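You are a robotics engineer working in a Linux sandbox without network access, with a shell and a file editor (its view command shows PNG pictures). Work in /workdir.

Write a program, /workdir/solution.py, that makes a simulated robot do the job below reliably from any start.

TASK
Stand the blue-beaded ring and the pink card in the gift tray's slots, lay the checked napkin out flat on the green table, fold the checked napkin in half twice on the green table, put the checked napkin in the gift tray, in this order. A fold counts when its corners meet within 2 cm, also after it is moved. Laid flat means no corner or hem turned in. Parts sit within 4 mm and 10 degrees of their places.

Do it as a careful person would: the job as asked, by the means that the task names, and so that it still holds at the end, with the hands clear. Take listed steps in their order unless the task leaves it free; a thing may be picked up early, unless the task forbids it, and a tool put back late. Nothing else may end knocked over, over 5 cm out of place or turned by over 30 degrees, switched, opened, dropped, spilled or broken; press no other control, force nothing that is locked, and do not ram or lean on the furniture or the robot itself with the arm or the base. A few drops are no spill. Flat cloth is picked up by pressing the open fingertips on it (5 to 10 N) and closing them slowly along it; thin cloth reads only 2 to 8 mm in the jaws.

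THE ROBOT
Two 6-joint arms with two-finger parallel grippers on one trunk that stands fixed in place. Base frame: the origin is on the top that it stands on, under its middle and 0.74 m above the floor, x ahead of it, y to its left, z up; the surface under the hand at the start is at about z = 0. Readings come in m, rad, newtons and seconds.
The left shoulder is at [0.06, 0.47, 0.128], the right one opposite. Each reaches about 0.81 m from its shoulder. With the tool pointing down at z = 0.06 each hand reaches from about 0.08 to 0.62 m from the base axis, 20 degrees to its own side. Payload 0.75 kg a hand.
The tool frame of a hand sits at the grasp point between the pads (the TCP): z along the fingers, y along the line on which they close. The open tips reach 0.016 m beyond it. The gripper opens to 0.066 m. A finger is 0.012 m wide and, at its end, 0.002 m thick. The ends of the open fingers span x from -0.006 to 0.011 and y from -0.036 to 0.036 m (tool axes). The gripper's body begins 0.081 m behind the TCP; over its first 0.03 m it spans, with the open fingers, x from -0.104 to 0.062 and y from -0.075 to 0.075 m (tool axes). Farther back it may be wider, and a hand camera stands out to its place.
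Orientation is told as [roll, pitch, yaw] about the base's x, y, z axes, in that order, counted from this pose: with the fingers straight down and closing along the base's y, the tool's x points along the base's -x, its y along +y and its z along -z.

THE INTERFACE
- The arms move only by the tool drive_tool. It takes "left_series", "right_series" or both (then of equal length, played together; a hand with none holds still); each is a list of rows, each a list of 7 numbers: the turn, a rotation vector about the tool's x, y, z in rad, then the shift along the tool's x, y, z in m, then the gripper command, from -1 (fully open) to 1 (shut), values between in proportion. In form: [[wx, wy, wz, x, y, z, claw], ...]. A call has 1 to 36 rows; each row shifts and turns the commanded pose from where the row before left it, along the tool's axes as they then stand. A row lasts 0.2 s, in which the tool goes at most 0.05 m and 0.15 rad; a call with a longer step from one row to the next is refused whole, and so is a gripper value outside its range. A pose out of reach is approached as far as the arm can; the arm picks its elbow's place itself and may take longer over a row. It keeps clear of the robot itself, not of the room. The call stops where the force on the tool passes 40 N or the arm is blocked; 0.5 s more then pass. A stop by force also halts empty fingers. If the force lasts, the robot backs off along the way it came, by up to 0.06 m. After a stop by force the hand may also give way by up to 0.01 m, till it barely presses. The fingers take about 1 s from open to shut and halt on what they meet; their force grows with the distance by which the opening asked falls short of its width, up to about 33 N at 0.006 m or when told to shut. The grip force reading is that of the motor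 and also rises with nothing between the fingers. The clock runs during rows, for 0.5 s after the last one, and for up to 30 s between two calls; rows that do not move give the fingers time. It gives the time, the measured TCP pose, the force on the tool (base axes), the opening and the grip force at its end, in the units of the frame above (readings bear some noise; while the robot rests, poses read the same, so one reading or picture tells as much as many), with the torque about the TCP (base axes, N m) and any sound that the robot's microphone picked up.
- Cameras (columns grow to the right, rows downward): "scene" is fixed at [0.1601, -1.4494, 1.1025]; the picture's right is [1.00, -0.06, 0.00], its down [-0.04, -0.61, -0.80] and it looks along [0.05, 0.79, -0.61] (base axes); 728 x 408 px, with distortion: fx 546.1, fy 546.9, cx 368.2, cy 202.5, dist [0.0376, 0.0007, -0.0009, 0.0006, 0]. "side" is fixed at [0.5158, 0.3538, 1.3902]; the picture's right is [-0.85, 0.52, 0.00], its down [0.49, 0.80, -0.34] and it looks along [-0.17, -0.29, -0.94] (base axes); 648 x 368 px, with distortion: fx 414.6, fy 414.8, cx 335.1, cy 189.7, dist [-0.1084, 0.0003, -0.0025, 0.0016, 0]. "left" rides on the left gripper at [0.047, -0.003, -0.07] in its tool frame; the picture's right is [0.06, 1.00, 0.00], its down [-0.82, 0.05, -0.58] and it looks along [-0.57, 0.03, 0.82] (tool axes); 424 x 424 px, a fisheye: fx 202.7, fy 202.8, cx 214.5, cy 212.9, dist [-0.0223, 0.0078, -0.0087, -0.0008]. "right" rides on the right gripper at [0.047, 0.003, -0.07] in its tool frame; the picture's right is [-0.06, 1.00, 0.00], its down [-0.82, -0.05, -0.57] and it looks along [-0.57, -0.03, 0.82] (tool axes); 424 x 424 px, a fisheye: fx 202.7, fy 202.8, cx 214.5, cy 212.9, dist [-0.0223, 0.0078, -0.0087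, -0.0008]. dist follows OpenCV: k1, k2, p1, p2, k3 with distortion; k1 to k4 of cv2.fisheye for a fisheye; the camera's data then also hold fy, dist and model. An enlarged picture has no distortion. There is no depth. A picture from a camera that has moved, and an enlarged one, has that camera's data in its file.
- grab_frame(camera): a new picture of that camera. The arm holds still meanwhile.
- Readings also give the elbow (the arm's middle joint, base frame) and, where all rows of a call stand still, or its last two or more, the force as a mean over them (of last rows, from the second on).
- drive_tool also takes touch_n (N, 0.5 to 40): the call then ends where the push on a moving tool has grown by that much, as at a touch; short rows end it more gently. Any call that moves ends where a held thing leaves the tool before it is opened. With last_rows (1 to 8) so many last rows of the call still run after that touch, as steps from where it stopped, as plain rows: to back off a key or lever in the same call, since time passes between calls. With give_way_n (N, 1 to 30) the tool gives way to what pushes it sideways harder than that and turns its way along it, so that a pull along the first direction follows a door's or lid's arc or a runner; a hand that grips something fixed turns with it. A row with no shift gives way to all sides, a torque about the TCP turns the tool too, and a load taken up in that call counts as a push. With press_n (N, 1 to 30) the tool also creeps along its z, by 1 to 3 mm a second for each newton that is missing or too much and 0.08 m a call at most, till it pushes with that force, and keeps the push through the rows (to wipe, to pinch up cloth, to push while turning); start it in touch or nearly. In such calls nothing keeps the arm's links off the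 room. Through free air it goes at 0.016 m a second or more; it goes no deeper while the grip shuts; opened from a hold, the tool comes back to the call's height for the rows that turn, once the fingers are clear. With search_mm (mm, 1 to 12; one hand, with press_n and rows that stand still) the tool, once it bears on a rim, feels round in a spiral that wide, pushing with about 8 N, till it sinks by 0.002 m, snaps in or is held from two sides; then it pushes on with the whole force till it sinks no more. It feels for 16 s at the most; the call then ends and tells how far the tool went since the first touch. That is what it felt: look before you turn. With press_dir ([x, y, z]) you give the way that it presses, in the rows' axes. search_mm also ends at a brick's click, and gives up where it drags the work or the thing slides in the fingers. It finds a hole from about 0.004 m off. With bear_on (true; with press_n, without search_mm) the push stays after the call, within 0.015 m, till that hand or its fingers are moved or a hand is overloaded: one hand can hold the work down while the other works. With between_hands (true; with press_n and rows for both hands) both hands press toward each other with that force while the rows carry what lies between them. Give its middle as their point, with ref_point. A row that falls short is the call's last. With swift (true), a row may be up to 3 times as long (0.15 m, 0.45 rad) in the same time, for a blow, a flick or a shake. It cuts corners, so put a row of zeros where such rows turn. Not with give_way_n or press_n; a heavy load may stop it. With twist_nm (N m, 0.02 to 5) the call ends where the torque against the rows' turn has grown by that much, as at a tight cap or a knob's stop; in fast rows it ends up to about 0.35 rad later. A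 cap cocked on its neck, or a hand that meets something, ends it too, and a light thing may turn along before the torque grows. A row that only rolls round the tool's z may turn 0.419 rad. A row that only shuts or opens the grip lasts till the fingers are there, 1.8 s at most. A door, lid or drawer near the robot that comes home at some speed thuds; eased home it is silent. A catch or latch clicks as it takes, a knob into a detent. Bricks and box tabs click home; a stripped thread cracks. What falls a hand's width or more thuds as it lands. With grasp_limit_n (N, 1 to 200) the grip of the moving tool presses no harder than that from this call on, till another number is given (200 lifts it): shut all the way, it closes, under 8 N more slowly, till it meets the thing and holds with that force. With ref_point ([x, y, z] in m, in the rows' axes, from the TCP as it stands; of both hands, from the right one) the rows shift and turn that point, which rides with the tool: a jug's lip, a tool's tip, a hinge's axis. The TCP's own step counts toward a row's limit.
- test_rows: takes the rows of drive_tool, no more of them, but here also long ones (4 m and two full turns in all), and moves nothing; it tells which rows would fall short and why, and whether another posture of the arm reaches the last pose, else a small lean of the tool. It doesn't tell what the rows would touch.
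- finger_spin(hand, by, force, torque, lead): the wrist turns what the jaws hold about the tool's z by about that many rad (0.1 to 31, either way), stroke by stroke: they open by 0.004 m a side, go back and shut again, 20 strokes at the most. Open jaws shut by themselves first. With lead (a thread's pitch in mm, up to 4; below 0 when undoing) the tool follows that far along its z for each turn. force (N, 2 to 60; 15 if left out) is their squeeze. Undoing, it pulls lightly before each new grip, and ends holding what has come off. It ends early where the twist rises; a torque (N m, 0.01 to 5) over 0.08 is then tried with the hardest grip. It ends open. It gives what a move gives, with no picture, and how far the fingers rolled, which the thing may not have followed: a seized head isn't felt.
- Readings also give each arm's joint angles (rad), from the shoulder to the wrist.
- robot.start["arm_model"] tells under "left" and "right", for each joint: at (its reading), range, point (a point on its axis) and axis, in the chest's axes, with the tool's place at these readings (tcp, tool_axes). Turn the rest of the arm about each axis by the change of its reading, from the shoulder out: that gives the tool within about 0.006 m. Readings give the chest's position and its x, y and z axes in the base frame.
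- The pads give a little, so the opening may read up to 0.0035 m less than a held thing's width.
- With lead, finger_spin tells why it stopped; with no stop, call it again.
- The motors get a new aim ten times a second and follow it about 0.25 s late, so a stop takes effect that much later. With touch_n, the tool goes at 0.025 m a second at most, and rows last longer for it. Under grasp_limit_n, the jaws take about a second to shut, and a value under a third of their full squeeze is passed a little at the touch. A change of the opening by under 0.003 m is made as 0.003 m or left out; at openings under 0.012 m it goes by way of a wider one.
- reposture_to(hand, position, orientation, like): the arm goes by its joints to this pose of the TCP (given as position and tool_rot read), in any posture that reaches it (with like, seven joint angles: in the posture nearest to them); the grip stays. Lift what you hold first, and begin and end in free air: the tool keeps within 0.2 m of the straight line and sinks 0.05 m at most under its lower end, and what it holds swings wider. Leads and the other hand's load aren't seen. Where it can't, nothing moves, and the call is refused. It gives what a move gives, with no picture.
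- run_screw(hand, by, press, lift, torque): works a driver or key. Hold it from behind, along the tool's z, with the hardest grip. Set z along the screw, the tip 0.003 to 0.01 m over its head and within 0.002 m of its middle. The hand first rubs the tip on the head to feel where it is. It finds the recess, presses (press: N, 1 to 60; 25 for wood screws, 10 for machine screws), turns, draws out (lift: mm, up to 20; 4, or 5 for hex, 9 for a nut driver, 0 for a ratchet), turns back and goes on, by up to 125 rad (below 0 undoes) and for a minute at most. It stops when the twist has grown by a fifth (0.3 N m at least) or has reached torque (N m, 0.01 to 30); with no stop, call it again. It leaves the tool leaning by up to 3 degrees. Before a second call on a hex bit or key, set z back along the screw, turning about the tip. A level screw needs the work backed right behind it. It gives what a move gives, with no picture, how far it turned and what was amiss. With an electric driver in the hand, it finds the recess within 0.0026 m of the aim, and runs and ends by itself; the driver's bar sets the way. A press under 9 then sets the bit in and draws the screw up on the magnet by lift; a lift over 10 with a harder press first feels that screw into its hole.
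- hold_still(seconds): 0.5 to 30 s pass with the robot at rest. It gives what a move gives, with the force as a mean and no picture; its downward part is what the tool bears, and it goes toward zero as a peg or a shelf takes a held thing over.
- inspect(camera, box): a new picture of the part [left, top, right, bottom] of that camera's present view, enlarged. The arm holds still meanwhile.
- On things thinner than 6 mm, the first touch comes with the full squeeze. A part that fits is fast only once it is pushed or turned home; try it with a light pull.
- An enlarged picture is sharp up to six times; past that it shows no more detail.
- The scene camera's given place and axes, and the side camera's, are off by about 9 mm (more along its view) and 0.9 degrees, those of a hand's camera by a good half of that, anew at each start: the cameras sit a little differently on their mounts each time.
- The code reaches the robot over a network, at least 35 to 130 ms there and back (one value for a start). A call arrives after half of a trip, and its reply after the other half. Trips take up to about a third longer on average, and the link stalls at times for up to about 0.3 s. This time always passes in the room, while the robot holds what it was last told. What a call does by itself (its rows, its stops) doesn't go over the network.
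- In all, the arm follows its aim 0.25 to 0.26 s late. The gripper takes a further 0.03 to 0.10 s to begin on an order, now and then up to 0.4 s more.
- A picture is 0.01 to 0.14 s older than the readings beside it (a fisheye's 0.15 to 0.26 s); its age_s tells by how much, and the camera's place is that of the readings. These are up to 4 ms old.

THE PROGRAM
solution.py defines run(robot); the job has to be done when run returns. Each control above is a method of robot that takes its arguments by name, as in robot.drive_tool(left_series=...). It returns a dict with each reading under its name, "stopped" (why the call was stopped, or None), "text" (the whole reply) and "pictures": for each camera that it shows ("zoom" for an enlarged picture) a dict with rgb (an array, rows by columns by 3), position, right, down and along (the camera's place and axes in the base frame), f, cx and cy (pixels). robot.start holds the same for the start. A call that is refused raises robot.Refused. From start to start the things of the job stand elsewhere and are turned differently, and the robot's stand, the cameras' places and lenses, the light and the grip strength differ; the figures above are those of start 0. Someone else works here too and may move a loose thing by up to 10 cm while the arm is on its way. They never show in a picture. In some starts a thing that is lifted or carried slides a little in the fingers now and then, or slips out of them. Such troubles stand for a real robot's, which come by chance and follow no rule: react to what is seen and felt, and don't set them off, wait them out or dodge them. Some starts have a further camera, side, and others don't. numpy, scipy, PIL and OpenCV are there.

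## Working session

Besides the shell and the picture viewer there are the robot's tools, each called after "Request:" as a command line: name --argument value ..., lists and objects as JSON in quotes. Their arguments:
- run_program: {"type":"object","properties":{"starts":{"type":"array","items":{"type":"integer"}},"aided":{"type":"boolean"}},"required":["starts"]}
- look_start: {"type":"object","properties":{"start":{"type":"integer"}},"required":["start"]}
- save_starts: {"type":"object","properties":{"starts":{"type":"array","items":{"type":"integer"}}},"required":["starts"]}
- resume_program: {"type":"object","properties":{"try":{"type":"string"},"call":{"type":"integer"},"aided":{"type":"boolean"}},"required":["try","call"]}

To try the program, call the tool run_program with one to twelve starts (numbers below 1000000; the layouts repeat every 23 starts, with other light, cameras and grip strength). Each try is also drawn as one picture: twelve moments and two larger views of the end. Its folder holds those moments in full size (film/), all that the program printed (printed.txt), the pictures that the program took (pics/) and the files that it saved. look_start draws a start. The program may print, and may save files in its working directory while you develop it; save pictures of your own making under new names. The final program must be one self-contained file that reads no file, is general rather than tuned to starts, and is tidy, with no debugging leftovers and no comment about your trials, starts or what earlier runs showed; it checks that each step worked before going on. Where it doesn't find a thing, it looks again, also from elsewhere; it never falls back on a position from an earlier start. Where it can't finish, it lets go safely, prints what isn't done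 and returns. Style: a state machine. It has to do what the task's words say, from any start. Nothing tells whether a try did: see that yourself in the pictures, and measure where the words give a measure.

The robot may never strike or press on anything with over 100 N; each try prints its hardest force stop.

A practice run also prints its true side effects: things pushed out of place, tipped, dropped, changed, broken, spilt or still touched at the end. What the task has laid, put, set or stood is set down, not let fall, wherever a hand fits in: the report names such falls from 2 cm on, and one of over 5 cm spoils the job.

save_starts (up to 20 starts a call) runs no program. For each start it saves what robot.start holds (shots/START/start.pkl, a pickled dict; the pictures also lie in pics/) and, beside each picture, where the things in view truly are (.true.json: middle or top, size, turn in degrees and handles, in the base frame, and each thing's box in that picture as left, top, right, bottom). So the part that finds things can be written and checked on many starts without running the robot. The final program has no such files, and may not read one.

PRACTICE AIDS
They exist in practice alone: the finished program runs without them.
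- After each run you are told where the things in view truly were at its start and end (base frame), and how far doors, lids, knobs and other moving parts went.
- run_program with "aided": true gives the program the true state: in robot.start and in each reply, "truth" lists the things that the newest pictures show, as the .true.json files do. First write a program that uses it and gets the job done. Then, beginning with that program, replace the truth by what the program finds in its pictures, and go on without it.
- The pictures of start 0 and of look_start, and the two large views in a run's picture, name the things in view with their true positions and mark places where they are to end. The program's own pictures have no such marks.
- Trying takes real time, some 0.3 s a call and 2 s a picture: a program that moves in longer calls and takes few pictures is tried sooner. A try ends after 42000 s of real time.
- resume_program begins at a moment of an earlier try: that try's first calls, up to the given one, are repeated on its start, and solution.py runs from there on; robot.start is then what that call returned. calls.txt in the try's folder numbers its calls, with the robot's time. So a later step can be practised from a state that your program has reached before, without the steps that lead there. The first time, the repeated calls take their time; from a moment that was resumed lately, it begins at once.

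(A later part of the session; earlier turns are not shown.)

```bash
cd /workdir && wc -l src/*.py dev/*.py && cat src/g_cloth.py
```

```text
   137 src/a_head.py
   207 src/b_arm.py
   127 src/c_picture.py
   166 src/d_calib.py
   265 src/e_body.py
   261 src/f_map.py
   308 src/f_things.py
   664 src/g_cloth.py
   531 src/h_parts.py
   352 src/i_job.py
    83 dev/aided.py
    46 dev/base.py
    36 dev/build.py
    58 dev/cam.py
    45 dev/clasp.py
    10 dev/crop.py
    34 dev/dry.py
     5 dev/drylab.py
   109 dev/ear.py
     5 dev/ed.py
    61 dev/edgefit.py
    57 dev/exp.py
    36 dev/fake.py
    77 dev/fingerfit.py
    21 dev/flaws.py
    17 dev/fric.py
    33 dev/gates.py
    23 dev/gf2.py
    43 dev/glob_fit.py
    43 dev/harness.py
    71 dev/job.py
    25 dev/kin.py
    87 dev/lab.py
    51 dev/lays.py
    37 dev/page.py
    41 dev/parts.py
    21 dev/sum.py
    20 dev/t_cal.py
    11 dev/t_col.py
    20 dev/t_col2.py
    13 dev/t_col3.py
    29 dev/t_dims.py
     6 dev/t_find.py
     9 dev/t_fing.py
    13 dev/t_fit.py
     8 dev/t_grain.py
    28 dev/t_lie2.py
    23 dev/t_lie_grasp.py
    21 dev/t_lying.py
     7 dev/t_map.py
    18 dev/t_near.py
    16 dev/t_pat.py
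    10 dev/t_plan.py
    19 dev/t_reach.py
    22 dev/t_rect.py
     8 dev/t_view.py
    17 dev/test_calib_offline.py
    21 dev/two.py
  4532 total
from f_map import *

# ---------------------------------------------------------------------------- handling the napkin

HOVER = 0.08
TOUCH = 0.005               # height of fingertips that just touch the cloth
DEEP_BITE = 0.048           # the jaws' opening for a pinch through all layers
FOLD_BITE = 0.054           # and for one in which a finger pushes an edge up against the other one
BENCH = np.array([0.35, 0.02, 0.0])                     # where both hands work with ease
WORK = Box(np.array([0.38, 0.01, 0.0]), 0.0, (0.52, 0.42), 1.0)     # what the napkin sweeps over
SCOOP = 0.95                # lean of the fingers when one of them slips under an edge
CLASP_PLACE, CLASP_DEPTH = 0.08, 0.024     # of the clasp for the second fold, from the open edge and from the hem
OVERHANG = 0.023                            # of the hem there, beyond the table's edge
# The way of that fold, on which the flap trails the hand: how far the hand is from where the hem lay, how high,
# and the lean of its fingers.
PAGE_WAY = [(0.045, 0.038, 1.05), (0.082, 0.072, 0.6), (0.128, 0.118, 0.2), (0.18, 0.139, -0.15),
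            (0.257, 0.113, -0.45), (0.29, 0.055, -0.6), (0.304, 0.022, -0.7), (0.309, 0.014, -0.75)]
# The last of a neat lay: how far the hands are ahead of their end, inside it and above it. Hanging corners
# are drawn outward as they touch down; a fold's layers are drawn straight.
HEM_LANDING = [(-0.012, 0.0, 0.036), (0.01, 0.0, 0.026), (-0.004, 0.017, 0.006), (-0.008, 0.023, 0.0), (0.0, 0.0, 0.0)]
FOLD_LANDING = [(-0.015, 0.0, 0.022), (0.004, 0.0, 0.01), (0.0, 0.0, 0.0)]
V = {}  # dev

# The left hand's poses at its pinch and raised, the way out from the spine, the right hand's way in and its joint angles.
Clasp = namedtuple("Clasp", "pin raised outward entry q")

# For the flat, the halved and the quartered napkin: the ranges of its long and its short sides, how far its outline
# may stray from them, and how far it may stay from their corners.
OUTLINES = [([(0.325, 0.36), (0.325, 0.36)], 0.012, 0.022),
            ([(0.322, 0.36), (0.158, 0.181)], 0.0075, 0.017),
            ([(0.16, 0.186), (0.155, 0.186)], 0.006, 0.017)]
FLAW = 0.0052               # the most cloth that may be missing from the outline of a flat napkin
FLAP_MISS = 0.011           # the most that the topmost corner of a quartered one may be off the outline's


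def lookout(body, arm, centre, others):
    """Joint angles for a look at the table round a point, clear of the other arm at all of these; or None."""
    poses, costs = [], []
    for out, aside, z in itertools.product((0, 0.05, 0.1, 0.17, 0.25, 0.35), (0.14, 0.2), (0.3, 0.34)):
        near = at_height(centre, z) + arm.side * aside * Y
        tip = near + out * unit(at_height(arm.shoulder - near, 0))
        aim = at_height(centre, 0) + arm.side * 0.05 * Y - tip
        poses.append(Pose(tip, attitude(bearing(tip - arm.shoulder), np.arctan2(norm(aim[:2]), z), bearing(aim))))
        costs.append(2 * norm(aim[:2]))
    return next((choice.q for choice in body.ranked(arm, poses, costs)
                 if all(body.gaps({arm: choice.q, body.other(arm): q})[0, :3].min() > 0.02 for q in others)), None)


def overview(body, centre):
    """Look at the table round a point, with each hand that gets near enough."""
    postures, lookers = {arm: arm.parked for arm in body.arms}, []
    for arm in body.arms:
        q = lookout(body, arm, centre, [postures[body.other(arm)]])
        if q is not None:
            postures[arm] = q
            lookers.append(arm)
    body.travel(postures, widths=dict.fromkeys(body.arms, OPEN))
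    return [body.look(arm) for arm in lookers]


def see_napkin(body, near, level):
    """The napkin from above. It is looked for round a point first, and then all over the table."""
    for place in (near, BENCH, BENCH + 0.33 * Y, BENCH - 0.33 * Y, BENCH - 0.25 * X):
        try:
            top = TopView(overview(body, place), body.room, level)
        except Unseen:
            continue
        if norm(top.middle - place) < 0.12 and top.hidden < 0.02:
            return top
        return TopView(overview(body, top.middle), body.room, level)
    raise Trouble("the napkin is nowhere to be seen")


def level_choices(body, arm, tip, yaws, costs):
    """Poses at a point that have both fingertips level, easiest first."""
    out = tip - arm.shoulder
    ways = [(Pose(tip, attitude(yaw, lean)), cost) for yaw, cost in zip(yaws, costs)
            for lean in np.arange(-0.75, 0.76, 0.15) if lean * np.cos(yaw - bearing(out)) > -0.2 or norm(out[:2]) < 0.45]
    return body.ranked(arm, *zip(*ways), skip=["bed"])


def pinch_choices(body, arm, grip, askew=(0, 0.25, -0.25)):
    turns = np.tile(askew, 2)
    with arm.supposing(DEEP_BITE):
        return level_choices(body, arm, at_height(grip.p, TOUCH),
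                             grip.across + np.repeat([0.5, -0.5], len(askew)) * np.pi + turns, 1.5 * np.abs(turns))


def compatible(body, choices):
    """A choice for each of one or two hands, such that the arms keep apart; with their cost, easiest first."""
    balls = {arm: [arm.balls(choice.q) for choice in choices[arm]] for arm in choices}
    sets = []
    for picks in itertools.product(*(zip(choices[arm], balls[arm]) for arm in choices)):
        chosen, hulls = zip(*picks)
        gap = gap_between(*hulls) - 0.012 if len(hulls) > 1 else 1.0
        if gap > 0:
            sets.append((sum(choice.cost for choice in chosen) + np.exp(-gap / 0.02), dict(zip(choices, chosen))))
    return sorted(sets, key=lambda option: option[0])


def hovering(arm, pose, height=HOVER):
    above = shifted(pose, height * Z)
    return above if arm.solve(above) is not None else arm.upright(above.p, yaw_of(pose.R))


def holds_cloth(arm):
    return arm.cargo is None and arm.width < 0.001 and arm.gap > 0.0007


def approach(body, poses, bite):
    """Take the hands to above these poses, any other hand out of the way."""
    postures = {arm: arm.solve(hovering(arm, poses[arm])) if arm in poses else arm.parked for arm in body.arms}
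    body.travel(postures, widths=dict.fromkeys(poses, bite))


def press(body, poses, force):
    """Lower the open fingertips onto the cloth at these poses."""
    body.move({arm: shifted(pose, 0.01 * Z) for arm, pose in poses.items()}, step=0.025, rest=1, skip=["bed"])
    body.move(poses, step=0.008, rest=1, free=False, skip=["bed"])
    body.bear_down(list(poses), force)
    LOG('press', poses)


def lift(body, arms, by=0.018):
    """Raise the shut jaws a little, and make sure that they hold the cloth."""
    for arm in arms:
        arm.push = np.zeros(3)
    body.move({arm: hovering(arm, arm.aim, by) for arm in arms}, step=0.004, free=False, skip=["bed", "arms"])
    LOG('lifted', arms)
    if not all(map(holds_cloth, arms)):
        raise Trouble("a pinch came up empty")


def before_nip(poses, bite, ways):
    return {arm: shifted(pose, bite / 2 * ways[arm]) for arm, pose in poses.items()} if ways else poses


def check_nip(body, choices, bite, ways):
    """Make sure that the hands have a way down to a pinch, and through it."""
    starts = before_nip({arm: choice.pose for arm, choice in choices.items()}, bite, ways)
    with ExitStack() as stack:
        for arm in choices:
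            stack.enter_context(arm.supposing(bite))
        body.plan({arm: [shifted(start, -0.004 * Z), shifted(start, 0.01 * Z), hovering(arm, start)] for arm, start in starts.items()},
                  {arm: choice.q for arm, choice in choices.items()}, 0.025, ["bed"] + ["arms"] * (len(choices) == 1))


def nip(body, poses, bite, ways=None):
    """Pinch the cloth at these poses; with ways, only the finger that lies toward its hand's way moves."""
    starts = before_nip(poses, bite, ways)
    approach(body, starts, bite)
    press(body, starts, 4)
    if ways:
        work_jaws(body, ways, 0.0)
    else:
        body.grip(dict.fromkeys(poses, 0.0), pace=0.006)
    LOG('shut', poses)


def pinch(body, poses, bite=BITE, ways=None):
    nip(body, poses, bite, ways)
    lift(body, list(poses))


def work_jaws(body, ways, width):
    """Open or shut the jaws, slowly; of each hand only the finger that lies toward its way moves."""
    count = max(1, int(max(abs(width - arm.width) for arm in ways) / 0.007))
    widths = {arm: np.linspace(arm.width, width, count + 1)[1:] for arm in ways}
    paths = {arm: [shifted(arm.aim, way * (w - arm.width) / 2) for w in widths[arm]] for arm, way in ways.items()}
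    plans = body.plan(paths, {arm: arm.goal for arm in ways}, skip=["bed"])
    body.play({arm: list(zip(plans[arm], widths[arm])) for arm in ways}, free=False)


def withdraw(body, arms, width=None):
    """Raise the hands off the cloth: straight up, or else back along their fingers or toward their shoulders."""
    for arm in arms:
        arm.push = np.zeros(3)
    for clear in (hovering, lambda arm, pose: backed(pose, HOVER),
                  lambda arm, pose: shifted(pose, HOVER * Z + 0.04 * unit(arm.shoulder - pose.p)),
                  lambda arm, pose: arm.upright(pose.p + HOVER * Z, yaw_of(pose.R), 0.4)):
        try:
            return body.follow({arm: [shifted(arm.aim, 0.015 * Z), clear(arm, shifted(arm.aim, 0.005 * Z))] for arm in arms},
                               step=0.025, skip=["bed"], widths=width and dict.fromkeys(arms, width))
        except NoWay:
            continue
    raise NoWay("the hands can't be raised")


def release(body, arms):
    body.grip(dict.fromkeys(arms, DEEP_BITE), pace=0.008)
    withdraw(body, arms)


def lean_of(pose):
    """The lean that attitude() takes to give a pose with level fingertips."""
    return np.arctan2(pose.R[:, 2] @ heading(yaw_of(pose.R)), -pose.R[2, 2])


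def slide(body, grips, stops, height):
    """Press the open fingertips on the cloth and slide it along the table.

    A stop is a place for the middle between the hands, and the turn that they have made round it by then."""
    middle = np.mean([grip.p for grip in grips.values()], axis=0)
    marks = np.array([np.r_[place[:2], turn] for place, turn in [(middle, 0.0), *stops]])
    shares = np.linspace(0, len(stops), 6 * len(stops) + 1)

    def tip(arm, mark):
        return at_height(at_height(mark, 0) + rot(mark[2] * Z) @ (grips[arm].p - middle), height)

    for _, firsts in compatible(body, {arm: pinch_choices(body, arm, grip)[:12] for arm, grip in grips.items()})[:24]:
        yaws, picks = {arm: yaw_of(first.pose.R) for arm, first in firsts.items()}, [firsts]
        for mark in marks[1:]:
            options = {arm: level_choices(body, arm, tip(arm, mark), [yaws[arm] + mark[2]], [0.0]) for arm in grips}
            picks += [choices for _, choices in compatible(body, options)[:1]]
        if len(picks) < len(marks):
            continue
        paths = {}
        for arm in grips:
            way = np.c_[marks, [lean_of(pick[arm].pose) for pick in picks]]
            way = np.array([np.interp(shares, range(len(way)), column) for column in way.T]).T
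            paths[arm] = [Pose(tip(arm, mark), attitude(yaws[arm] + mark[2], mark[3])) for mark in way]
        try:
            body.plan(paths, {arm: first.q for arm, first in firsts.items()}, skip=["arms"] * (len(grips) == 1))
        except NoWay:
            continue
        starts = {arm: path[0] for arm, path in paths.items()}
        approach(body, starts, DEEP_BITE if len(grips) > 1 else OPEN)
        press(body, starts, 4)
        body.follow({arm: [shifted(pose, (arm.aim.p[2] - height) * Z) for pose in path[1:]] for arm, path in paths.items()},
                    step=0.012, free=False)
        LOG('slid')
        return withdraw(body, list(grips))
    raise NoWay("the hands can't slide the napkin there")


def lower_cloth(body, arms):
    """Bring hands that hold the cloth down to the table: straight down, or else toward the bench."""
    for other in set(body.arms) - set(arms):
        body.travel({other: other.parked})
    offset = at_height(BENCH - np.mean([arm.pose.p for arm in arms], axis=0), 0)
    for share in (0.0, 0.5, 1.0):
        try:
            return body.move({arm: arm.upright(at_height(arm.pose.p + share * offset, 0.015), yaw_of(arm.pose.R), 0.3)
                              for arm in arms}, step=0.025, free=False, skip=["bed"])
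        except NoWay:
            continue


def carried(ways, least=0.0, spacing=0.08):
    """Upright poses along equally long lists of points and yaws, one list for each arm."""
    paths = {arm: [] for arm in ways}
    for k in range(len(next(iter(ways.values()))) - 1):
        count = int(max(norm(way[k + 1][0] - way[k][0]) for way in ways.values()) / spacing) + 1
        for arm, way in ways.items():
            (a, u), (b, v) = way[k:k + 2]
            paths[arm] += [arm.upright(a + (b - a) * t, u + (v - u) * t, least) for t in np.arange(1, count + 1) / count]
    return paths


def staleness(point, used):
    """How near a point is to places where pinches led nowhere."""
    return sum(np.exp(-(norm((point - other)[:2]) / 0.035) ** 2) for other in used)


def trail_lines(body, arm):
    """Where the far corner of a trailed napkin may come to lie, and the way it is trailed; best first."""
    x, y, angle = np.array(list(itertools.product(np.arange(0.2, 0.56, 0.03), np.arange(-0.12, 0.13, 0.03),
                                                  np.arange(0, 2 * np.pi, 0.15)))).T
    tails, alongs = np.c_[x, y, 0 * x], np.c_[np.cos(angle), np.sin(angle), 0 * x]
    covered = (tails[:, None] + np.array([0, 0.13, 0.13, 0.28, 0.28, 0.45])[:, None] * alongs[:, None]
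               + np.array([0, 0.11, -0.11, 0.07, -0.07, 0])[:, None] * np.cross(Z, alongs)[:, None])
    cost = (20 * np.maximum(0.035 - body.room.distance(covered).min(1), 0)
            + 8 * np.maximum(norm((covered[:, -1] - arm.shoulder)[:, :2]) - 0.58, 0)
< truncated lines 334-431 >
...follow(self.abreast(self.up, self.span), step=0.033, rest=1)
        taut = self.draw_taut(slack)
        LOG('taut', self.span, taut, self)
        for span in (taut, (taut + self.span) / 2, self.span):
            try:
                body.run(self.descent(span, {arm: arm.goal for arm in body.arms}), rest=1, free=False)
                LOG('laid')
                return
            except NoWay:
                continue
        raise NoWay("the hands can't lay the napkin down there")


def first_lay(options):
    """The cheapest of several lays, given by cost and arguments, that the arms can carry out; or None."""
    for _, arguments in sorted(options, key=lambda option: option[0])[:20]:
        try:
            return Lay(*arguments)
        except NoWay:
            continue
    return None


def plan_spread(body, hem, middle):
    """A lay by a hem, with either hand at either of its ends; or None."""
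    options, neat = [], hem.kind != "across" and norm(hem.grips[0].p - hem.grips[1].p) > 0.24
    grips = [grip._replace(p=grip.p - BITE / 2 * grip.outward) for grip in hem.grips]
    for ends in (grips, grips[::-1]):
        turn = wrap(np.pi / 2 - bearing(ends[0].p - ends[1].p))
        ahead = -np.sign(X @ rot(turn * Z) @ hem.inward) * X
        if abs(turn) < 2.1:
            pairs = compatible(body, {arm: pinch_choices(body, arm, grip, [0] if neat else (0, 0.25, -0.25))[:14]
                                      for arm, grip in zip(body.arms, ends)})
            way = (BENCH + 0.145 * ahead, 0.28 + 0.02 * ahead[0], 0.41 * ahead, HEM_LANDING if neat else None,
                   {arm: grip.outward for arm, grip in zip(body.arms, ends)})
            options += [(cost + 0.3 * abs(turn) - ahead[0], (body, choices, middle, turn, *way)) for cost, choices in pairs[:10]]
    return first_lay(options)


def spread(body, lay, hem):
    """Lift the napkin by a hem, draw it taut and lay it out.

    After a neat lay, the fingers smooth the pinched places out as the jaws open."""
    pinch(body, lay.poses, BITE, lay.ways)
    lay.run(max(SIDE + 0.008 - hem.length, 0.004) if lay.landing else 1.1 * SIDE - lay.span)
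    if not lay.landing:
        return release(body, body.arms)
    body.bear_down(body.arms, 4)
    work_jaws(body, {arm: rot(lay.turn * Z) @ way for arm, way in lay.ways.items()}, BITE)
    LOG('cloth', 'opened')
    body.move({arm: shifted(arm.aim, 0.02 * lay.ahead) for arm in body.arms}, step=0.008, free=False)
    withdraw(body, body.arms)


def fold_grips(corners, along, inset):
    """Grips at the middles of those two sides of the napkin that run about along a direction."""
    k = np.argmax(np.abs(unit(np.roll(corners, -1, 0) - corners)[:2] @ along))
    a, b, c, d = np.roll(corners, -k, 0)
    first, second = (a + b) / 2, (c + d) / 2
    inward = unit(second - first)
    return [Grip(first + inset * inward, bearing(b - a)), Grip(second - inset * inward, bearing(c - d))]


def lay_fold(body, lay, stroke):
    """Lift the pinched napkin so that it hangs in halves, and lay it down so.

    The rear fingers stay put as the jaws open, and then stroke the fold over."""
    lay.run()
    body.settle({arm: shifted(arm.aim, 0.003 * Z) for arm in body.arms}, 0.0015, 1)
    work_jaws(body, dict.fromkeys(body.arms, -X), 0.03)
    LOG('cloth', 'opened')
    body.move({arm: shifted(arm.aim, -stroke * X) for arm in body.arms}, step=0.008, free=False)
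    LOG('stroked')
    withdraw(body, body.arms)


def fold_first(body, corners):
    """Fold the flat napkin by the middles of two sides; its open edge comes to face away from the robot."""
    options, grips = [], fold_grips(corners + 0.0035 * X, X, 0.013)
    for ends in (grips, grips[::-1]):
        turn = wrap(np.pi / 2 - bearing(ends[0].p - ends[1].p), np.pi)
        pairs = compatible(body, {arm: pinch_choices(body, arm, grip, [0])[:14] for arm, grip in zip(body.arms, ends)})
        options += [(cost + 5 * x, (body, choices, corners.mean(0), turn, x * X, 0.146, -0.27 * X, FOLD_LANDING))
                    for cost, choices in pairs[:3] for x in (0.24, 0.27)]
    lay = first_lay(options)
    if lay is None:
        raise NoWay("the napkin can't be folded where it lies")
    pinch(body, lay.poses, DEEP_BITE)
    lay_fold(body, lay, 0.03)


def rolled(way, roll, skew, sense):
    """Tool axes whose jaws close in the upright plane of a way; the fingers lean along it by roll, to its left by skew."""
    return rot(-roll * np.cross(Z, way)) @ rot(skew * way) @ attitude(bearing(way) + sense * np.pi / 2)


def edge_of(corners, facing):
    """The ends of the napkin's side that about faces a way, the left one first as seen from outside."""
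    return [corners[np.argmax(corners @ (facing + side * np.cross(facing, Z)))] for side in (1, -1)]


def clasps(body, corners, way, skews, layers):
    """Ways to clasp the folded napkin by the middle of the edge where a way enters it, easiest first.

    The spine lies to the left of the way."""
    (left, right), (spine, loose) = body.arms, edge_of(corners, -way)
    across = unit(loose - spine)
    way = np.cross(Z, across)

    def point(along, inset, z):
        return at_height(spine + along * way + inset * across, z)

    def scooping(R, along, z):
        """The right hand's pose that has its lower fingertip at a place."""
        return Pose(point(along, 0.1, z) + OPEN / 2 * R[:, 1] * np.sign(R[2, 1]), R)

    turns = [rot(-0.035 * layers * way) @ attitude(bearing(way) + turn, lean, bearing(way))
             for turn in (0, np.pi) for lean in (0, 0.2, -0.2, -0.4)]
    pins = body.ranked(left, [Pose(point(0.025, 0.035, TOUCH + 0.0005 * layers), R) for R in turns])
    for _, pin, q in pins[:2]:
        raised = [Pose(at_height(pin.p + 0.02 * way + 0.02 * across, 0.05), rot(-skew * way) @ pin.R) for skew in (0.15, 0.3, 0.5)]
        ways = list(itertools.product(skews, (1, -1)))
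        entries = [scooping(rolled(way, SCOOP, *lean), 0.02, 0.007) for lean in ways]
        with left.supposing(0.0), right.supposing(OPEN):
            pairs = compatible(body, {left: body.ranked(left, raised), right: body.ranked(right, entries)})
        for _, choices in pairs[:12]:
            R = choices[right].pose.R
            entry = [scooping(R, -0.012, 0.047), scooping(R, -0.012, 0.007), choices[right].pose]
            try:
                body.plan({left: [shifted(pin, -FOLD_BITE / 2 * across), pin, choices[left].pose]}, {left: q}, skip=["arms"])
                body.plan({right: entry}, {right: choices[right].q}, skip=["arms"])
                yield Clasp(pin, choices[left].pose, -across, entry, choices[right].q)
            except NoWay:
                continue


def clasp(body, plan):
    """Take an edge with all its layers as they lie: the left hand raises it, and the right one gets a finger under it."""
    left, right = body.arms
    LOG('page', [np.round(p.R[:, 2], 1).tolist() + [round(float(p.R[0, 0]), 1)] for p in [plan.pin, plan.raised, plan.entry[2]]])
    nip(body, {left: plan.pin}, FOLD_BITE, {left: plan.outward})
    LOG('cloth', 'nipped')
    left.push = np.zeros(3)
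    body.move({left: plan.raised}, step=0.008, free=False)
    LOG('lifted', [left])
    LOG('cloth', 'pinched')
    if not holds_cloth(left):
        raise Trouble("a pinch came up empty")
    body.travel({right: right.solve(plan.entry[0], plan.q)}, widths={right: OPEN})
    body.move({right: plan.entry[1]}, step=0.015, rest=1)
    body.move({right: plan.entry[2]}, step=0.008, rest=1, free=False)
    body.grip({right: 0.0}, pace=0.009)
    LOG('cloth', 'clasped')
    body.grip({left: 0.03}, pace=0.01)
    body.move({left: backed(left.aim, 0.06)}, step=0.02, skip=["arms"])
    body.travel({left: left.parked})
    LOG('cloth', 'alone')
    if not holds_cloth(right):
        raise Trouble("the clasp missed the edge")


def jaw_toward(arm, way):
    """The way along a hand's jaws that is nearer to this one."""
    return arm.aim.R[:, 1] * np.sign(arm.aim.R[:, 1] @ way)


def lane(room):
    """Middles and bearings of the halved napkin on its way between mast and tray, till it hangs over the table's edge."""
    rim, inward, stops = room.boxes["near rim"], heading(room.table[0]), []
    for angle, share in ((0.5, 0.0), (0.36, 0.5), (0.22, 1.0)):
        way, left = heading(angle), heading(angle + np.pi / 2)
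        tray = (rectangle(rim.centre, rim.yaw, rim.size, 0.0) @ left).max()
        aside = max((tray - MAST_FOOT[0]) / 2, -MAST_FOOT[0] - SIDE / 4 - 0.03) * left
        clasp = aside - SIDE / 2 * way + (CLASP_PLACE - SIDE / 4) * left
        over = -(room.table[3] + OVERHANG + 0.006 + clasp @ inward) / (way @ inward)
        stops.append((aside + (0.29 + share * (over - 0.29)) * way, angle))
    return stops


def half_at_edge(top, middle, way):
    """Corners of the halved napkin that was slid to a place at the table's edge; None if it doesn't lie neatly there."""
    left = np.cross(Z, way)
    loose, hem, spine = (top.side(*(middle + np.reshape(ends, (2, 2)) @ [way, left])) for ends in (
        (-0.11, -0.085, 0.14, -0.085), (0.17, -0.055, 0.17, 0.055), (0.06, 0.085, 0.14, 0.085)))
    if not (loose and hem and spine):
        return None
    way, left = loose[1], np.cross(Z, loose[1])
    far = crossing((loose[0] + CLASP_PLACE * left, way), hem)
    return rectangle(far - SIDE / 2 * way + (SIDE / 4 - CLASP_PLACE) * left, bearing(way), (SIDE, SIDE / 2), 0.0)


def overhang(room, corners):
    """The place where the hem of such a half is clasped, and how far it is beyond the table's edge."""
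    hem = corners[0] + CLASP_PLACE * unit(corners[3] - corners[0])
    return hem, -room.on_table(hem)


def plan_turn(body, corners):
    """Joint angles to begin with, and the right hand's poses that get a finger under the hem and turn it onto the far hem."""
    right, way, (hem, over) = body.right, unit(corners[1] - corners[0]), overhang(body.room, corners)
    ways = list(itertools.product((0.1, 0.3), (1, -1)))

    def scooping(R, along, z):
        return Pose(at_height(hem + along * way, z) + OPEN / 2 * R[:, 1] * np.sign(R[2, 1]), R)

    for (skew, sense), twist in itertools.product(ways, (0.1, 0.3, 0.5)):
        R = rolled(way, 1.3, skew, sense)
        entry = [scooping(R, *place) for place in ((-0.03, 0.08), (-0.03, -0.025), (over - 0.003, -0.022),
                                                   (over - 0.003, 0.009), (CLASP_DEPTH, 0.009))]
        arc = [Pose(at_height(hem + along * way, z), rolled(way, roll, skew + share * (twist - skew), sense))
               for share, (along, z, roll) in zip(np.linspace(0.2, 1, len(PAGE_WAY)), PAGE_WAY)]
        q = right.solve(entry[0])
        try:
            if q is not None:
                with right.supposing(OPEN):
                    body.plan({right: entry[1:]}, {right: q}, skip=["arms"])
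                with right.supposing(0.02):
                    body.plan({right: entry[-1:] + arc + [backed(arc[-1], 0.06)]}, {right: q}, skip=["arms"])
                LOG('page', skew, sense, twist, round(over, 4))
                return q, entry[1:], arc
        except NoWay:
            continue
    raise NoWay("the napkin can't be folded where it lies")


def fold_second(body, corners):
    """Clasp the hem of the halved napkin where it hangs over the table's edge, and turn it onto the far hem."""
    right = body.right
    q, entry, arc = plan_turn(body, corners)
    body.travel(body.alone(right, q), widths={right: OPEN})
    body.move({right: entry[0]}, step=0.025, rest=1)
    body.move({right: entry[1]}, step=0.008, rest=1, free=False)
    body.follow({right: entry[2:]}, step=0.008, rest=1, free=False)
    work_jaws(body, {right: jaw_toward(right, Z)}, 0.0)
    body.follow({right: arc[:1]}, step=0.015, free=False)
    LOG('cloth', 'clasped')
    if not holds_cloth(right):
        raise Trouble("the clasp missed the hem")
    body.follow({right: arc[1:]}, step=0.015, rest=1, free=False)
    LOG('cloth', 'turned')
    work_jaws(body, {right: jaw_toward(right, Z)}, 0.02)
    body.move({right: backed(right.aim, 0.06)}, step=0.012)


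def folds_of(quad):
    """How often the napkin is folded in half, to judge by its outline; None if that fits no neat fold."""
    pairs = sorted((quad.sides[::2], quad.sides[1::2]), key=lambda pair: -pair.sum())
    for folds, (ranges, strays, cuts) in enumerate(OUTLINES):
        if quad.strays < strays and quad.cuts.max() < cuts and all(
                low < pair.min() and pair.max() < high for pair, (low, high) in zip(pairs, ranges)):
            return folds
    return None


def flap_is_home(top, corners, closed, tolerance):
    """Whether the top layer of the quartered napkin lies smooth, with its corner on the open corner of the outline."""
    k = np.argmin(corners @ closed)
    ways = unit(corners[k] - corners[[k - 1, k - 3]])
    tip, even = top.tip(corners[k] - 0.003 * ways.sum(0), ways), top.evenness()
    inner = top.depth[top.mask] > 0.006
    at_tip = norm(top.cloth - tip + 0.02 * ways.sum(0)) < 0.015
    LOG('flap', (tip - corners[k]) @ ways.T, np.mean(even[inner] < 0.2), even[at_tip].mean())
    return norm(tip - corners[k]) < tolerance and np.mean(even[inner] < 0.2) < 0.12 and even[at_tip].mean() > 0.15


def lies_in(top, quad, bed):
    """Whether the quartered napkin lies square within the tray's bed, on which its white hems don't show."""
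    inside = box_distance(bed._replace(top=1.0), top.outline).max() < 0.004 and top.hidden < 0.12
    return inside and quad.strays < 0.008 and quad.cuts.max() < 0.018 and 0.15 < quad.sides.min() and quad.sides.max() < 0.182


def stow(body, corners, facing, bed):
    """Clasp the folded napkin by its last fold, which faces the tray, and draw it over the rim onto the bed."""
    right, forward = body.right, heading(bed.yaw - np.pi / 2)
    turn = rot(wrap(bearing(forward) - bearing(facing)) * Z)
    for plan in clasps(body, corners, -facing, (0.0, -0.15, -0.3, 0.15), 4):
        start = plan.entry[-1]
        aside = ((start.p - corners.mean(0)) @ np.cross(Z, facing) - 0.014) * np.cross(Z, forward)
        path = [shifted(start, 0.02 * facing + 0.02 * Z)] + [
            Pose(at_height(bed.centre + aside + along * forward, z), rot(raised * np.cross(Z, -forward)) @ turn @ start.R)
            for along, z, raised in ((-0.12, 0.06, 0.1), (-0.03, 0.055, 0.3), (0.05, 0.035, 0.45), (0.062, 0.026, 0.45))]
        try:
            with right.supposing(0.02):
                body.plan({right: path}, {right: plan.q}, skip=["arms", "bed"])
        except NoWay:
            continue
        clasp(body, plan)
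        body.follow({right: path}, step=0.02, rest=1, free=False, skip=["bed"])
        LOG('cloth', 'drawn')
        work_jaws(body, {right: jaw_toward(right, forward)}, 0.02)
        LOG('cloth', 'opened')
        body.move({right: backed(right.aim, 0.07)}, step=0.012, skip=["bed"])
        return
    raise NoWay("the folded napkin can't be brought to the tray from there")
```

```bash
cd /workdir && cat src/i_job.py
```

```text
from h_parts import *

# ---------------------------------------------------------------------------- the job

BENCH_SIDE = np.array([0.19, 0.26, 0.0])        # round here the things are looked for first

# A state may be entered so often, a search in vain counting thrice. After a trouble in it, the job goes on in
# its fallback state.
State = namedtuple("State", "visits fallback")
STATES = {"survey": State(3, "survey"),
          "ring": State(14, "ring"),
          "card": State(10, "card"),
          "check_card": State(5, "check_card"),
          "stand_back": State(5, "stand_back"),
          "clear_table": State(4, "clear_table"),
          "inspect_napkin": State(120, "inspect_napkin"),
          "flatten": State(36, "inspect_napkin"),
          "first_fold": State(12, "inspect_napkin"),
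          "place_napkin": State(30, "inspect_napkin"),
          "to_edge": State(16, "inspect_napkin"),
          "second_fold": State(30, "second_fold"),
          "stow_napkin": State(10, "inspect_napkin"),
          "block_back": State(5, "block_back")}
STEPS = ["stand the ring in its slot", "stand the card in its slot", "lay the napkin out flat",
         "fold the napkin twice", "put the napkin in the tray"]


class Job:
    """The job as a state machine. Each state is a method that does a step and returns the next state."""

    def __init__(self, robot):
        self.body = Body(robot)
        self.room, self.left, self.right = self.body.room, self.body.left, self.body.right
        self.visits = Counter()
        self.done = 0               # of the STEPS
        self.unsure = set()         # things to look for anew before they are handled
        self.tray = None            # its x, y and yaw
        self.napkin = BENCH         # where it was last seen or laid
        self.top = None             # its last view
        self.corners = None         # of its outline, when that is neat
        self.folds = 0              # begun since it last lay flat
        self.facing = X             # the way that its open edge faces, or else its last fold
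        self.used = []              # places of the last pinches
        self.stalls = 0             # lays in a row that found it less than half open
        self.setbacks = 0           # troubles since it was last spread or folded

    def run(self, state="survey"):
        while state and self.visits[state] < STATES[state].visits:
            self.visits[state] += 1
            LOG('state', state)
            try:
                state = getattr(self, state)()
            except (Trouble, self.body.robot.Refused) as trouble:
                print(f"{state}: {trouble}")
                LOG('trouble', trouble)
                self.visits[state] += 2 * isinstance(trouble, Unseen)
                self.setbacks += 1
                self.recover(trouble)
                state = STATES[state].fallback
        self.finish()

    # ------------------------------------------------------------------------ states

    def survey(self):
        """Calibrate the arms and their cameras on the table and the tray, and find the things."""
        body, room = self.body, self.room
        for arm in body.arms:
            body.synchronise(arm)
        pictures = survey(body, 0.02 * (self.visits["survey"] - 1))
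        tray = guess_tray(pictures)
        if tray is None:
            raise Trouble("the tray is not in view")
        table, tray, miss = calibrate(body.arms, pictures, tray)
        LOG('calibrated', table, tray, miss)
        if miss > 0.6:
            raise Trouble("the pictures don't agree")
        room.table = table
        self.note_tray(tray)
        body.greens = {arm: np.median([p.green for p in pictures if p.arm is arm], axis=0) for arm in body.arms}
        pictures = [picture for picture in pictures if picture.arm is self.left]
        for name in ("ring", "full stand", "block"):
            frame = spot(room, name, pictures, BENCH_SIDE, 0.5)
            if frame is None:
                find(body, name, BENCH_SIDE)
            else:
                note_place(room, name, frame)
        room.boxes.pop("napkin", None)
        heap = TopView(pictures, room, 0.02)
        centre, size, degrees = cv2.minAreaRect(heap.outline[:, :2].astype(np.float32))
        self.napkin = heap.middle
        room.boxes["napkin"] = Box(at_height(centre, 0), np.radians(degrees), size, 0.08)
        return "ring"

    def ring(self):
        """One move of the ring: onto its foot, to the right hand, or into its slot."""
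        body, slot = self.body, self.slot("ring")
        frame, places = self.locate("ring"), hand_over_places(self.room, "ring")
        if has_fallen(frame):
            arms = sorted(body.arms, key=lambda arm: norm(frame.p - arm.shoulder))
            if not any(bring(body, arm, "fallen ring", places) for arm in arms):
                raise Trouble("the fallen ring is out of reach")
            return "ring"
        slot = None if self.is_far(frame) else slot_in(body, self.right, "ring", slot)
        if slot is None:
            if not any(bring(body, self.left, name, places) for name in ("ring", "cornered ring")):
                raise Trouble("the ring is out of reach")
            return "ring"
        seen = measure(body, self.right, "ring", shifted(slot, SLOT_FLOOR * Z), LOOSE)
        if seen is None:
            raise Trouble("the ring is not in its slot")
        note_place(self.room, "ring", seen)
        if not is_seated(seen, slot):
            return "ring"
        self.done = 1
        return "card"

    def card(self):
        """One move of the card: in its stand to the right hand, or from there into its slot."""
        body, slot = self.body, self.slot("card")
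        far = self.right.cargo is None and self.is_far(self.locate("card"))
        if not far and slot_in(body, self.right, "card", slot):
            return "check_card"
        if not bring(body, self.left, "full stand", hand_over_places(self.room, "stand")):
            nudge_stand(body, self.left)
        return "card"

    def check_card(self):
        slot = self.slot("card")
        seen = card_in_slot(self.body, self.right, slot)
        if seen is None:
            raise Unseen("the card is not in its slot")
        if not is_seated(seen, slot):
            retake_card(self.body, self.right, seen)
            return "card"
        self.done = 2
        return "stand_back"

    def stand_back(self):
        return "clear_table" if self.put_back("stand") else "stand_back"

    def clear_table(self):
        """Move the ring's block aside if the napkin would sweep over it."""
        self.unsure.add("block")
        frame = self.locate("block")
        if box_distance(WORK, rectangle(frame.p, bearing(frame.R[:, 0]), BLOCK.size, 0.0)).min() < 0.005:
            if not any(bring(self.body, arm, "block", places_aside(self.room, frame)) for arm in self.body.arms):
                raise Trouble("the block is out of reach")
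            return "clear_table"
        del self.room.boxes["napkin"]
        return "inspect_napkin"

    def inspect_napkin(self):
        """See how the napkin lies, and go on from there. Unless it lies neatly, it is spread anew."""
        top = self.top = see_napkin(self.body, self.napkin, LAYER * (1 + 1.25 * self.folds))
        self.napkin, quad = top.middle, top.quad()
        folds = folds_of(quad)
        LOG('napkin', top, folds)
        if self.folds == 2 and lies_in(top, quad, self.room.boxes["bed"]):
            self.done = 5 if flap_is_home(top, quad.corners, self.closed(), FLAP_MISS + 0.003) else 2
            return "block_back" if self.done == 5 else "flatten"
        if (folds is None or folds > self.folds or self.setbacks > 3 or box_distance(WORK, top.middle) > 0.03 * folds
                or (folds == 0 and top.flaw() > FLAW)
                or (folds == 2 and not flap_is_home(top, quad.corners, self.closed(), FLAP_MISS))):
            self.done = 2
            return "flatten"
        if (folds, self.folds) == (1, 2):
            self.facing = np.cross(Z, self.facing)
        self.done, self.folds, self.corners = 3 + folds // 2, folds, quad.corners
        if folds == 0:
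            return "first_fold"
        near, far = top.across(self.facing)
        self.facing, (centre, facing) = unit(near - far), self.station()
        if max(norm(((near + far) / 2 - centre)[:2]) / 0.045, norm(self.facing - facing) / 0.25) > (0.4 if self.setbacks == 2 else 1):
            return "place_napkin"
        return "to_edge" if folds == 1 else "stow_napkin"

    def flatten(self):
        """Spread the napkin by the likeliest hem; if it is heaped or folded, or shows no hem, trail it out by a corner."""
        body, top, used, closed = self.body, self.top, self.used, self.closed()
        self.stalls = (self.stalls + 1) * (top.area < 0.6 * SIDE ** 2)
        hems = [] if self.folds or self.stalls > 3 or self.visits["flatten"] == 1 else top.hems()
        hems = [hem._replace(merit=hem.merit - 0.3 * sum(staleness(grip.p, used) for grip in hem.grips)) for hem in hems]
        for hem in sorted(hems, key=lambda hem: -hem.merit)[:10]:
            lay = hem.merit > 0.45 and plan_spread(body, hem, top.middle)
            if lay:
                LOG('hem', hem)
                self.used = used[-4:] + [grip.p for grip in hem.grips]
                spread(body, lay, hem)
                self.used, self.napkin, self.setbacks = [arm.pose.p for arm in body.arms], BENCH, 0
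                return "inspect_napkin"
        poses, path = plan_trail(body, top, used, closed)
        LOG('trail', poses)
        self.used = used[-4:] + [pose.p for pose in poses.values()]
        pinch(body, poses)
        self.napkin, self.folds = BENCH, 0
        body.follow(path, step=0.033, free=False, skip=["bed"])
        release(body, list(poses))
        self.used, self.stalls, self.setbacks = [], 0, 0
        return "inspect_napkin"

    def first_fold(self):
        fold_first(self.body, self.corners)
        self.folds, self.facing, self.napkin, self.setbacks = 1, X, BENCH, 0
        return "inspect_napkin"

    def place_napkin(self):
        """Slide the folded napkin round to where it is handy for its next step."""
        centre, facing = self.station()
        turn = wrap(bearing(facing) - bearing(self.facing))
        self.slide_napkin([(centre, turn / np.ceil(abs(turn) / 1.65))])
        return "inspect_napkin"

    def to_edge(self):
        """Slide the halved napkin on, till one end hangs over the table's near edge."""
        *passes, last = [(centre, wrap(angle - np.pi / 2 - bearing(self.facing))) for centre, angle in lane(self.room)]
        self.slide_napkin([stop for stop in passes if stop[0][0] < self.corners[:, 0].mean() - 0.06] + [last])
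        return "second_fold"

    def second_fold(self):
        top = TopView(overview(self.body, self.napkin + 0.07 * X), self.room, 2 * LAYER) if self.setbacks < 4 else None
        top and LOG('napkin', top, 'edge')  # dev
        corners = top and half_at_edge(top, self.napkin, np.cross(Z, self.facing))
        if corners is None:
            return "inspect_napkin"
        self.corners, self.facing = corners, unit(corners[0] - corners[3])
        if abs(overhang(self.room, corners)[1] - OVERHANG) > 0.009:
            return "to_edge"
        fold_second(self.body, corners)
        self.folds, self.facing, self.setbacks = 2, np.cross(self.facing, Z), 0
        self.napkin = corners.mean(0) - SIDE / 4 * self.facing
        return "inspect_napkin"

    def stow_napkin(self):
        self.note_tray(find_tray(self.body, self.tray))
        bed = self.room.boxes["bed"]
        stow(self.body, self.corners, self.facing, bed)
        self.napkin = bed.centre
        return "inspect_napkin"

    def block_back(self):
        return None if self.put_back("block") else "block_back"

    # ------------------------------------------------------------------------ helpers of the states

    def note_tray(self, tray):
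        self.tray = tray
        self.room.boxes.update({name: in_tray(tray, box) for name, box in TRAY_PARTS.items()})

    def slot(self, name):
        if "tray" in self.unsure:
            self.note_tray(find_tray(self.body, self.tray))
            self.unsure.remove("tray")
        return frame_of(in_tray(self.tray, SLOTTED[name]))

    def locate(self, name):
        """A thing's frame; after a trouble it is looked for anew."""
        place = ITEMS[name].place
        if place in self.unsure:
            find(self.body, name, self.room.frames[place].p)
            self.unsure.remove(place)
        return self.room.frames[place]

    def is_far(self, frame):
        """Whether a thing is better brought nearer than taken by the right hand where it stands."""
        return norm((frame.p - self.right.shoulder)[:2]) > 0.6

    def is_home(self, name):
        home = self.room.homes.get(name)
        off = home and compose(inverse(home), self.room.frames[name])
        return home is None or (norm(off.p) < 0.043 and off.R[0, 0] > 0.94)

    def put_back(self, name):
        """Stand a block where it was first grasped, or as near as a hand gets; tells whether it is seen there."""
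        if not self.is_home(name):
            self.locate(name)
            goals = places_near(self.room.homes[name])
            arm = next((arm for arm in self.body.arms if bring(self.body, arm, name, goals)), None)
            seen = arm and measure(self.body, arm, name, self.room.frames[name])
            if not seen:
                raise Trouble(f"the {name} is not back in its place")
            note_place(self.room, name, seen)
        return self.is_home(name)

    def closed(self):
        """The way from the folded napkin's loose corners to its folds."""
        return (0 * X, -self.facing, self.facing - np.cross(Z, self.facing))[self.folds]

    def station(self):
        """Where the folded napkin is to lie for its next step, and the way that it is to face."""
        bed = self.room.boxes["bed"]
        toward = heading(bed.yaw - np.pi / 2)
        centre, angle = lane(self.room)[0]
        return (centre, heading(angle - np.pi / 2)) if self.folds == 1 else (bed.centre - 0.36 * toward, toward)

    def slide_napkin(self, stops):
        """Slide the folded napkin through places of its middle, each with a turn; a half takes both hands."""
        middle, along = self.corners.mean(0), np.cross(Z, self.facing)
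        if self.folds == 1:
            along *= np.sign(along @ (Y + X))
            grips = {arm: Grip(middle + 0.105 * arm.side * along, bearing(along)) for arm in self.body.arms}
        else:
            grips = {self.right: Grip(middle, bearing(along))}
        slide(self.body, grips, stops, TOUCH + 0.003 * self.folds)
        self.napkin, self.facing = stops[-1][0], rot(stops[-1][1] * Z) @ self.facing

    def attempt(self, action, *arguments):
        """Do something that may fail without further harm; tells whether it worked."""
        try:
            action(*arguments)
            return True
        except (Trouble, self.body.robot.Refused) as trouble:
            LOG('trouble', trouble)
            print(f"while letting go: {trouble}")
            return False

    def recover(self, trouble, keep_card=True):
        """Set down what the hands hold, and raise them. A card is kept, as it can't be picked off the table."""
        body = self.body
        self.unsure |= {"ring", "stand", "block"} | ({"tray"} if "slot" in str(trouble) else set())
        for arm in body.arms:
            if not isinstance(trouble, (Stopped, NoWay)):
                arm.push = np.zeros(3)
            if arm.cargo and (isinstance(trouble, Lost) or arm.gap < arm.cargo.grasp.width - 0.006):
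                name, arm.cargo, frame = arm.cargo.name, None, compose(arm.pose, arm.cargo.held)
                if name != "card":
                    note_place(self.room, name, level(frame, 0.0))
            if arm.cargo and not (keep_card and arm.cargo.name == "card"):
                self.attempt(carry, body, arm, hand_over_places(self.room, arm.cargo.name))
                self.attempt(put_down, body, arm)
        holders = [arm for arm in body.arms if holds_cloth(arm)]
        for arm in body.arms:
            if arm.cargo is None and arm not in holders and arm.pose.p[2] < 0.1:
                self.attempt(body.grip, {arm: max(arm.width, DEEP_BITE)})
                self.attempt(withdraw, body, [arm])
        if holders:
            self.napkin = at_height(holders[0].pose.p, 0)
            self.attempt(lower_cloth, body, holders)
            self.attempt(release, body, holders)

    def finish(self):
        """Let go, put back what was moved aside, clear the hands and tell what is not done."""
        if self.done < len(STEPS):
            self.recover(Trouble("giving up"), keep_card=False)
            for name in ("stand", "block") if self.done > 1 else ():
                self.attempt(self.put_back, name)
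        self.attempt(self.body.travel, {arm: arm.parked for arm in self.body.arms})
        left = STEPS[self.done:] + [f"put the {name} back" for name in ("stand", "block") if not self.is_home(name)]
        print("Not done: " + "; ".join(left) + "." if left else "All done.")


def run(robot):
    Job(robot).run()
```

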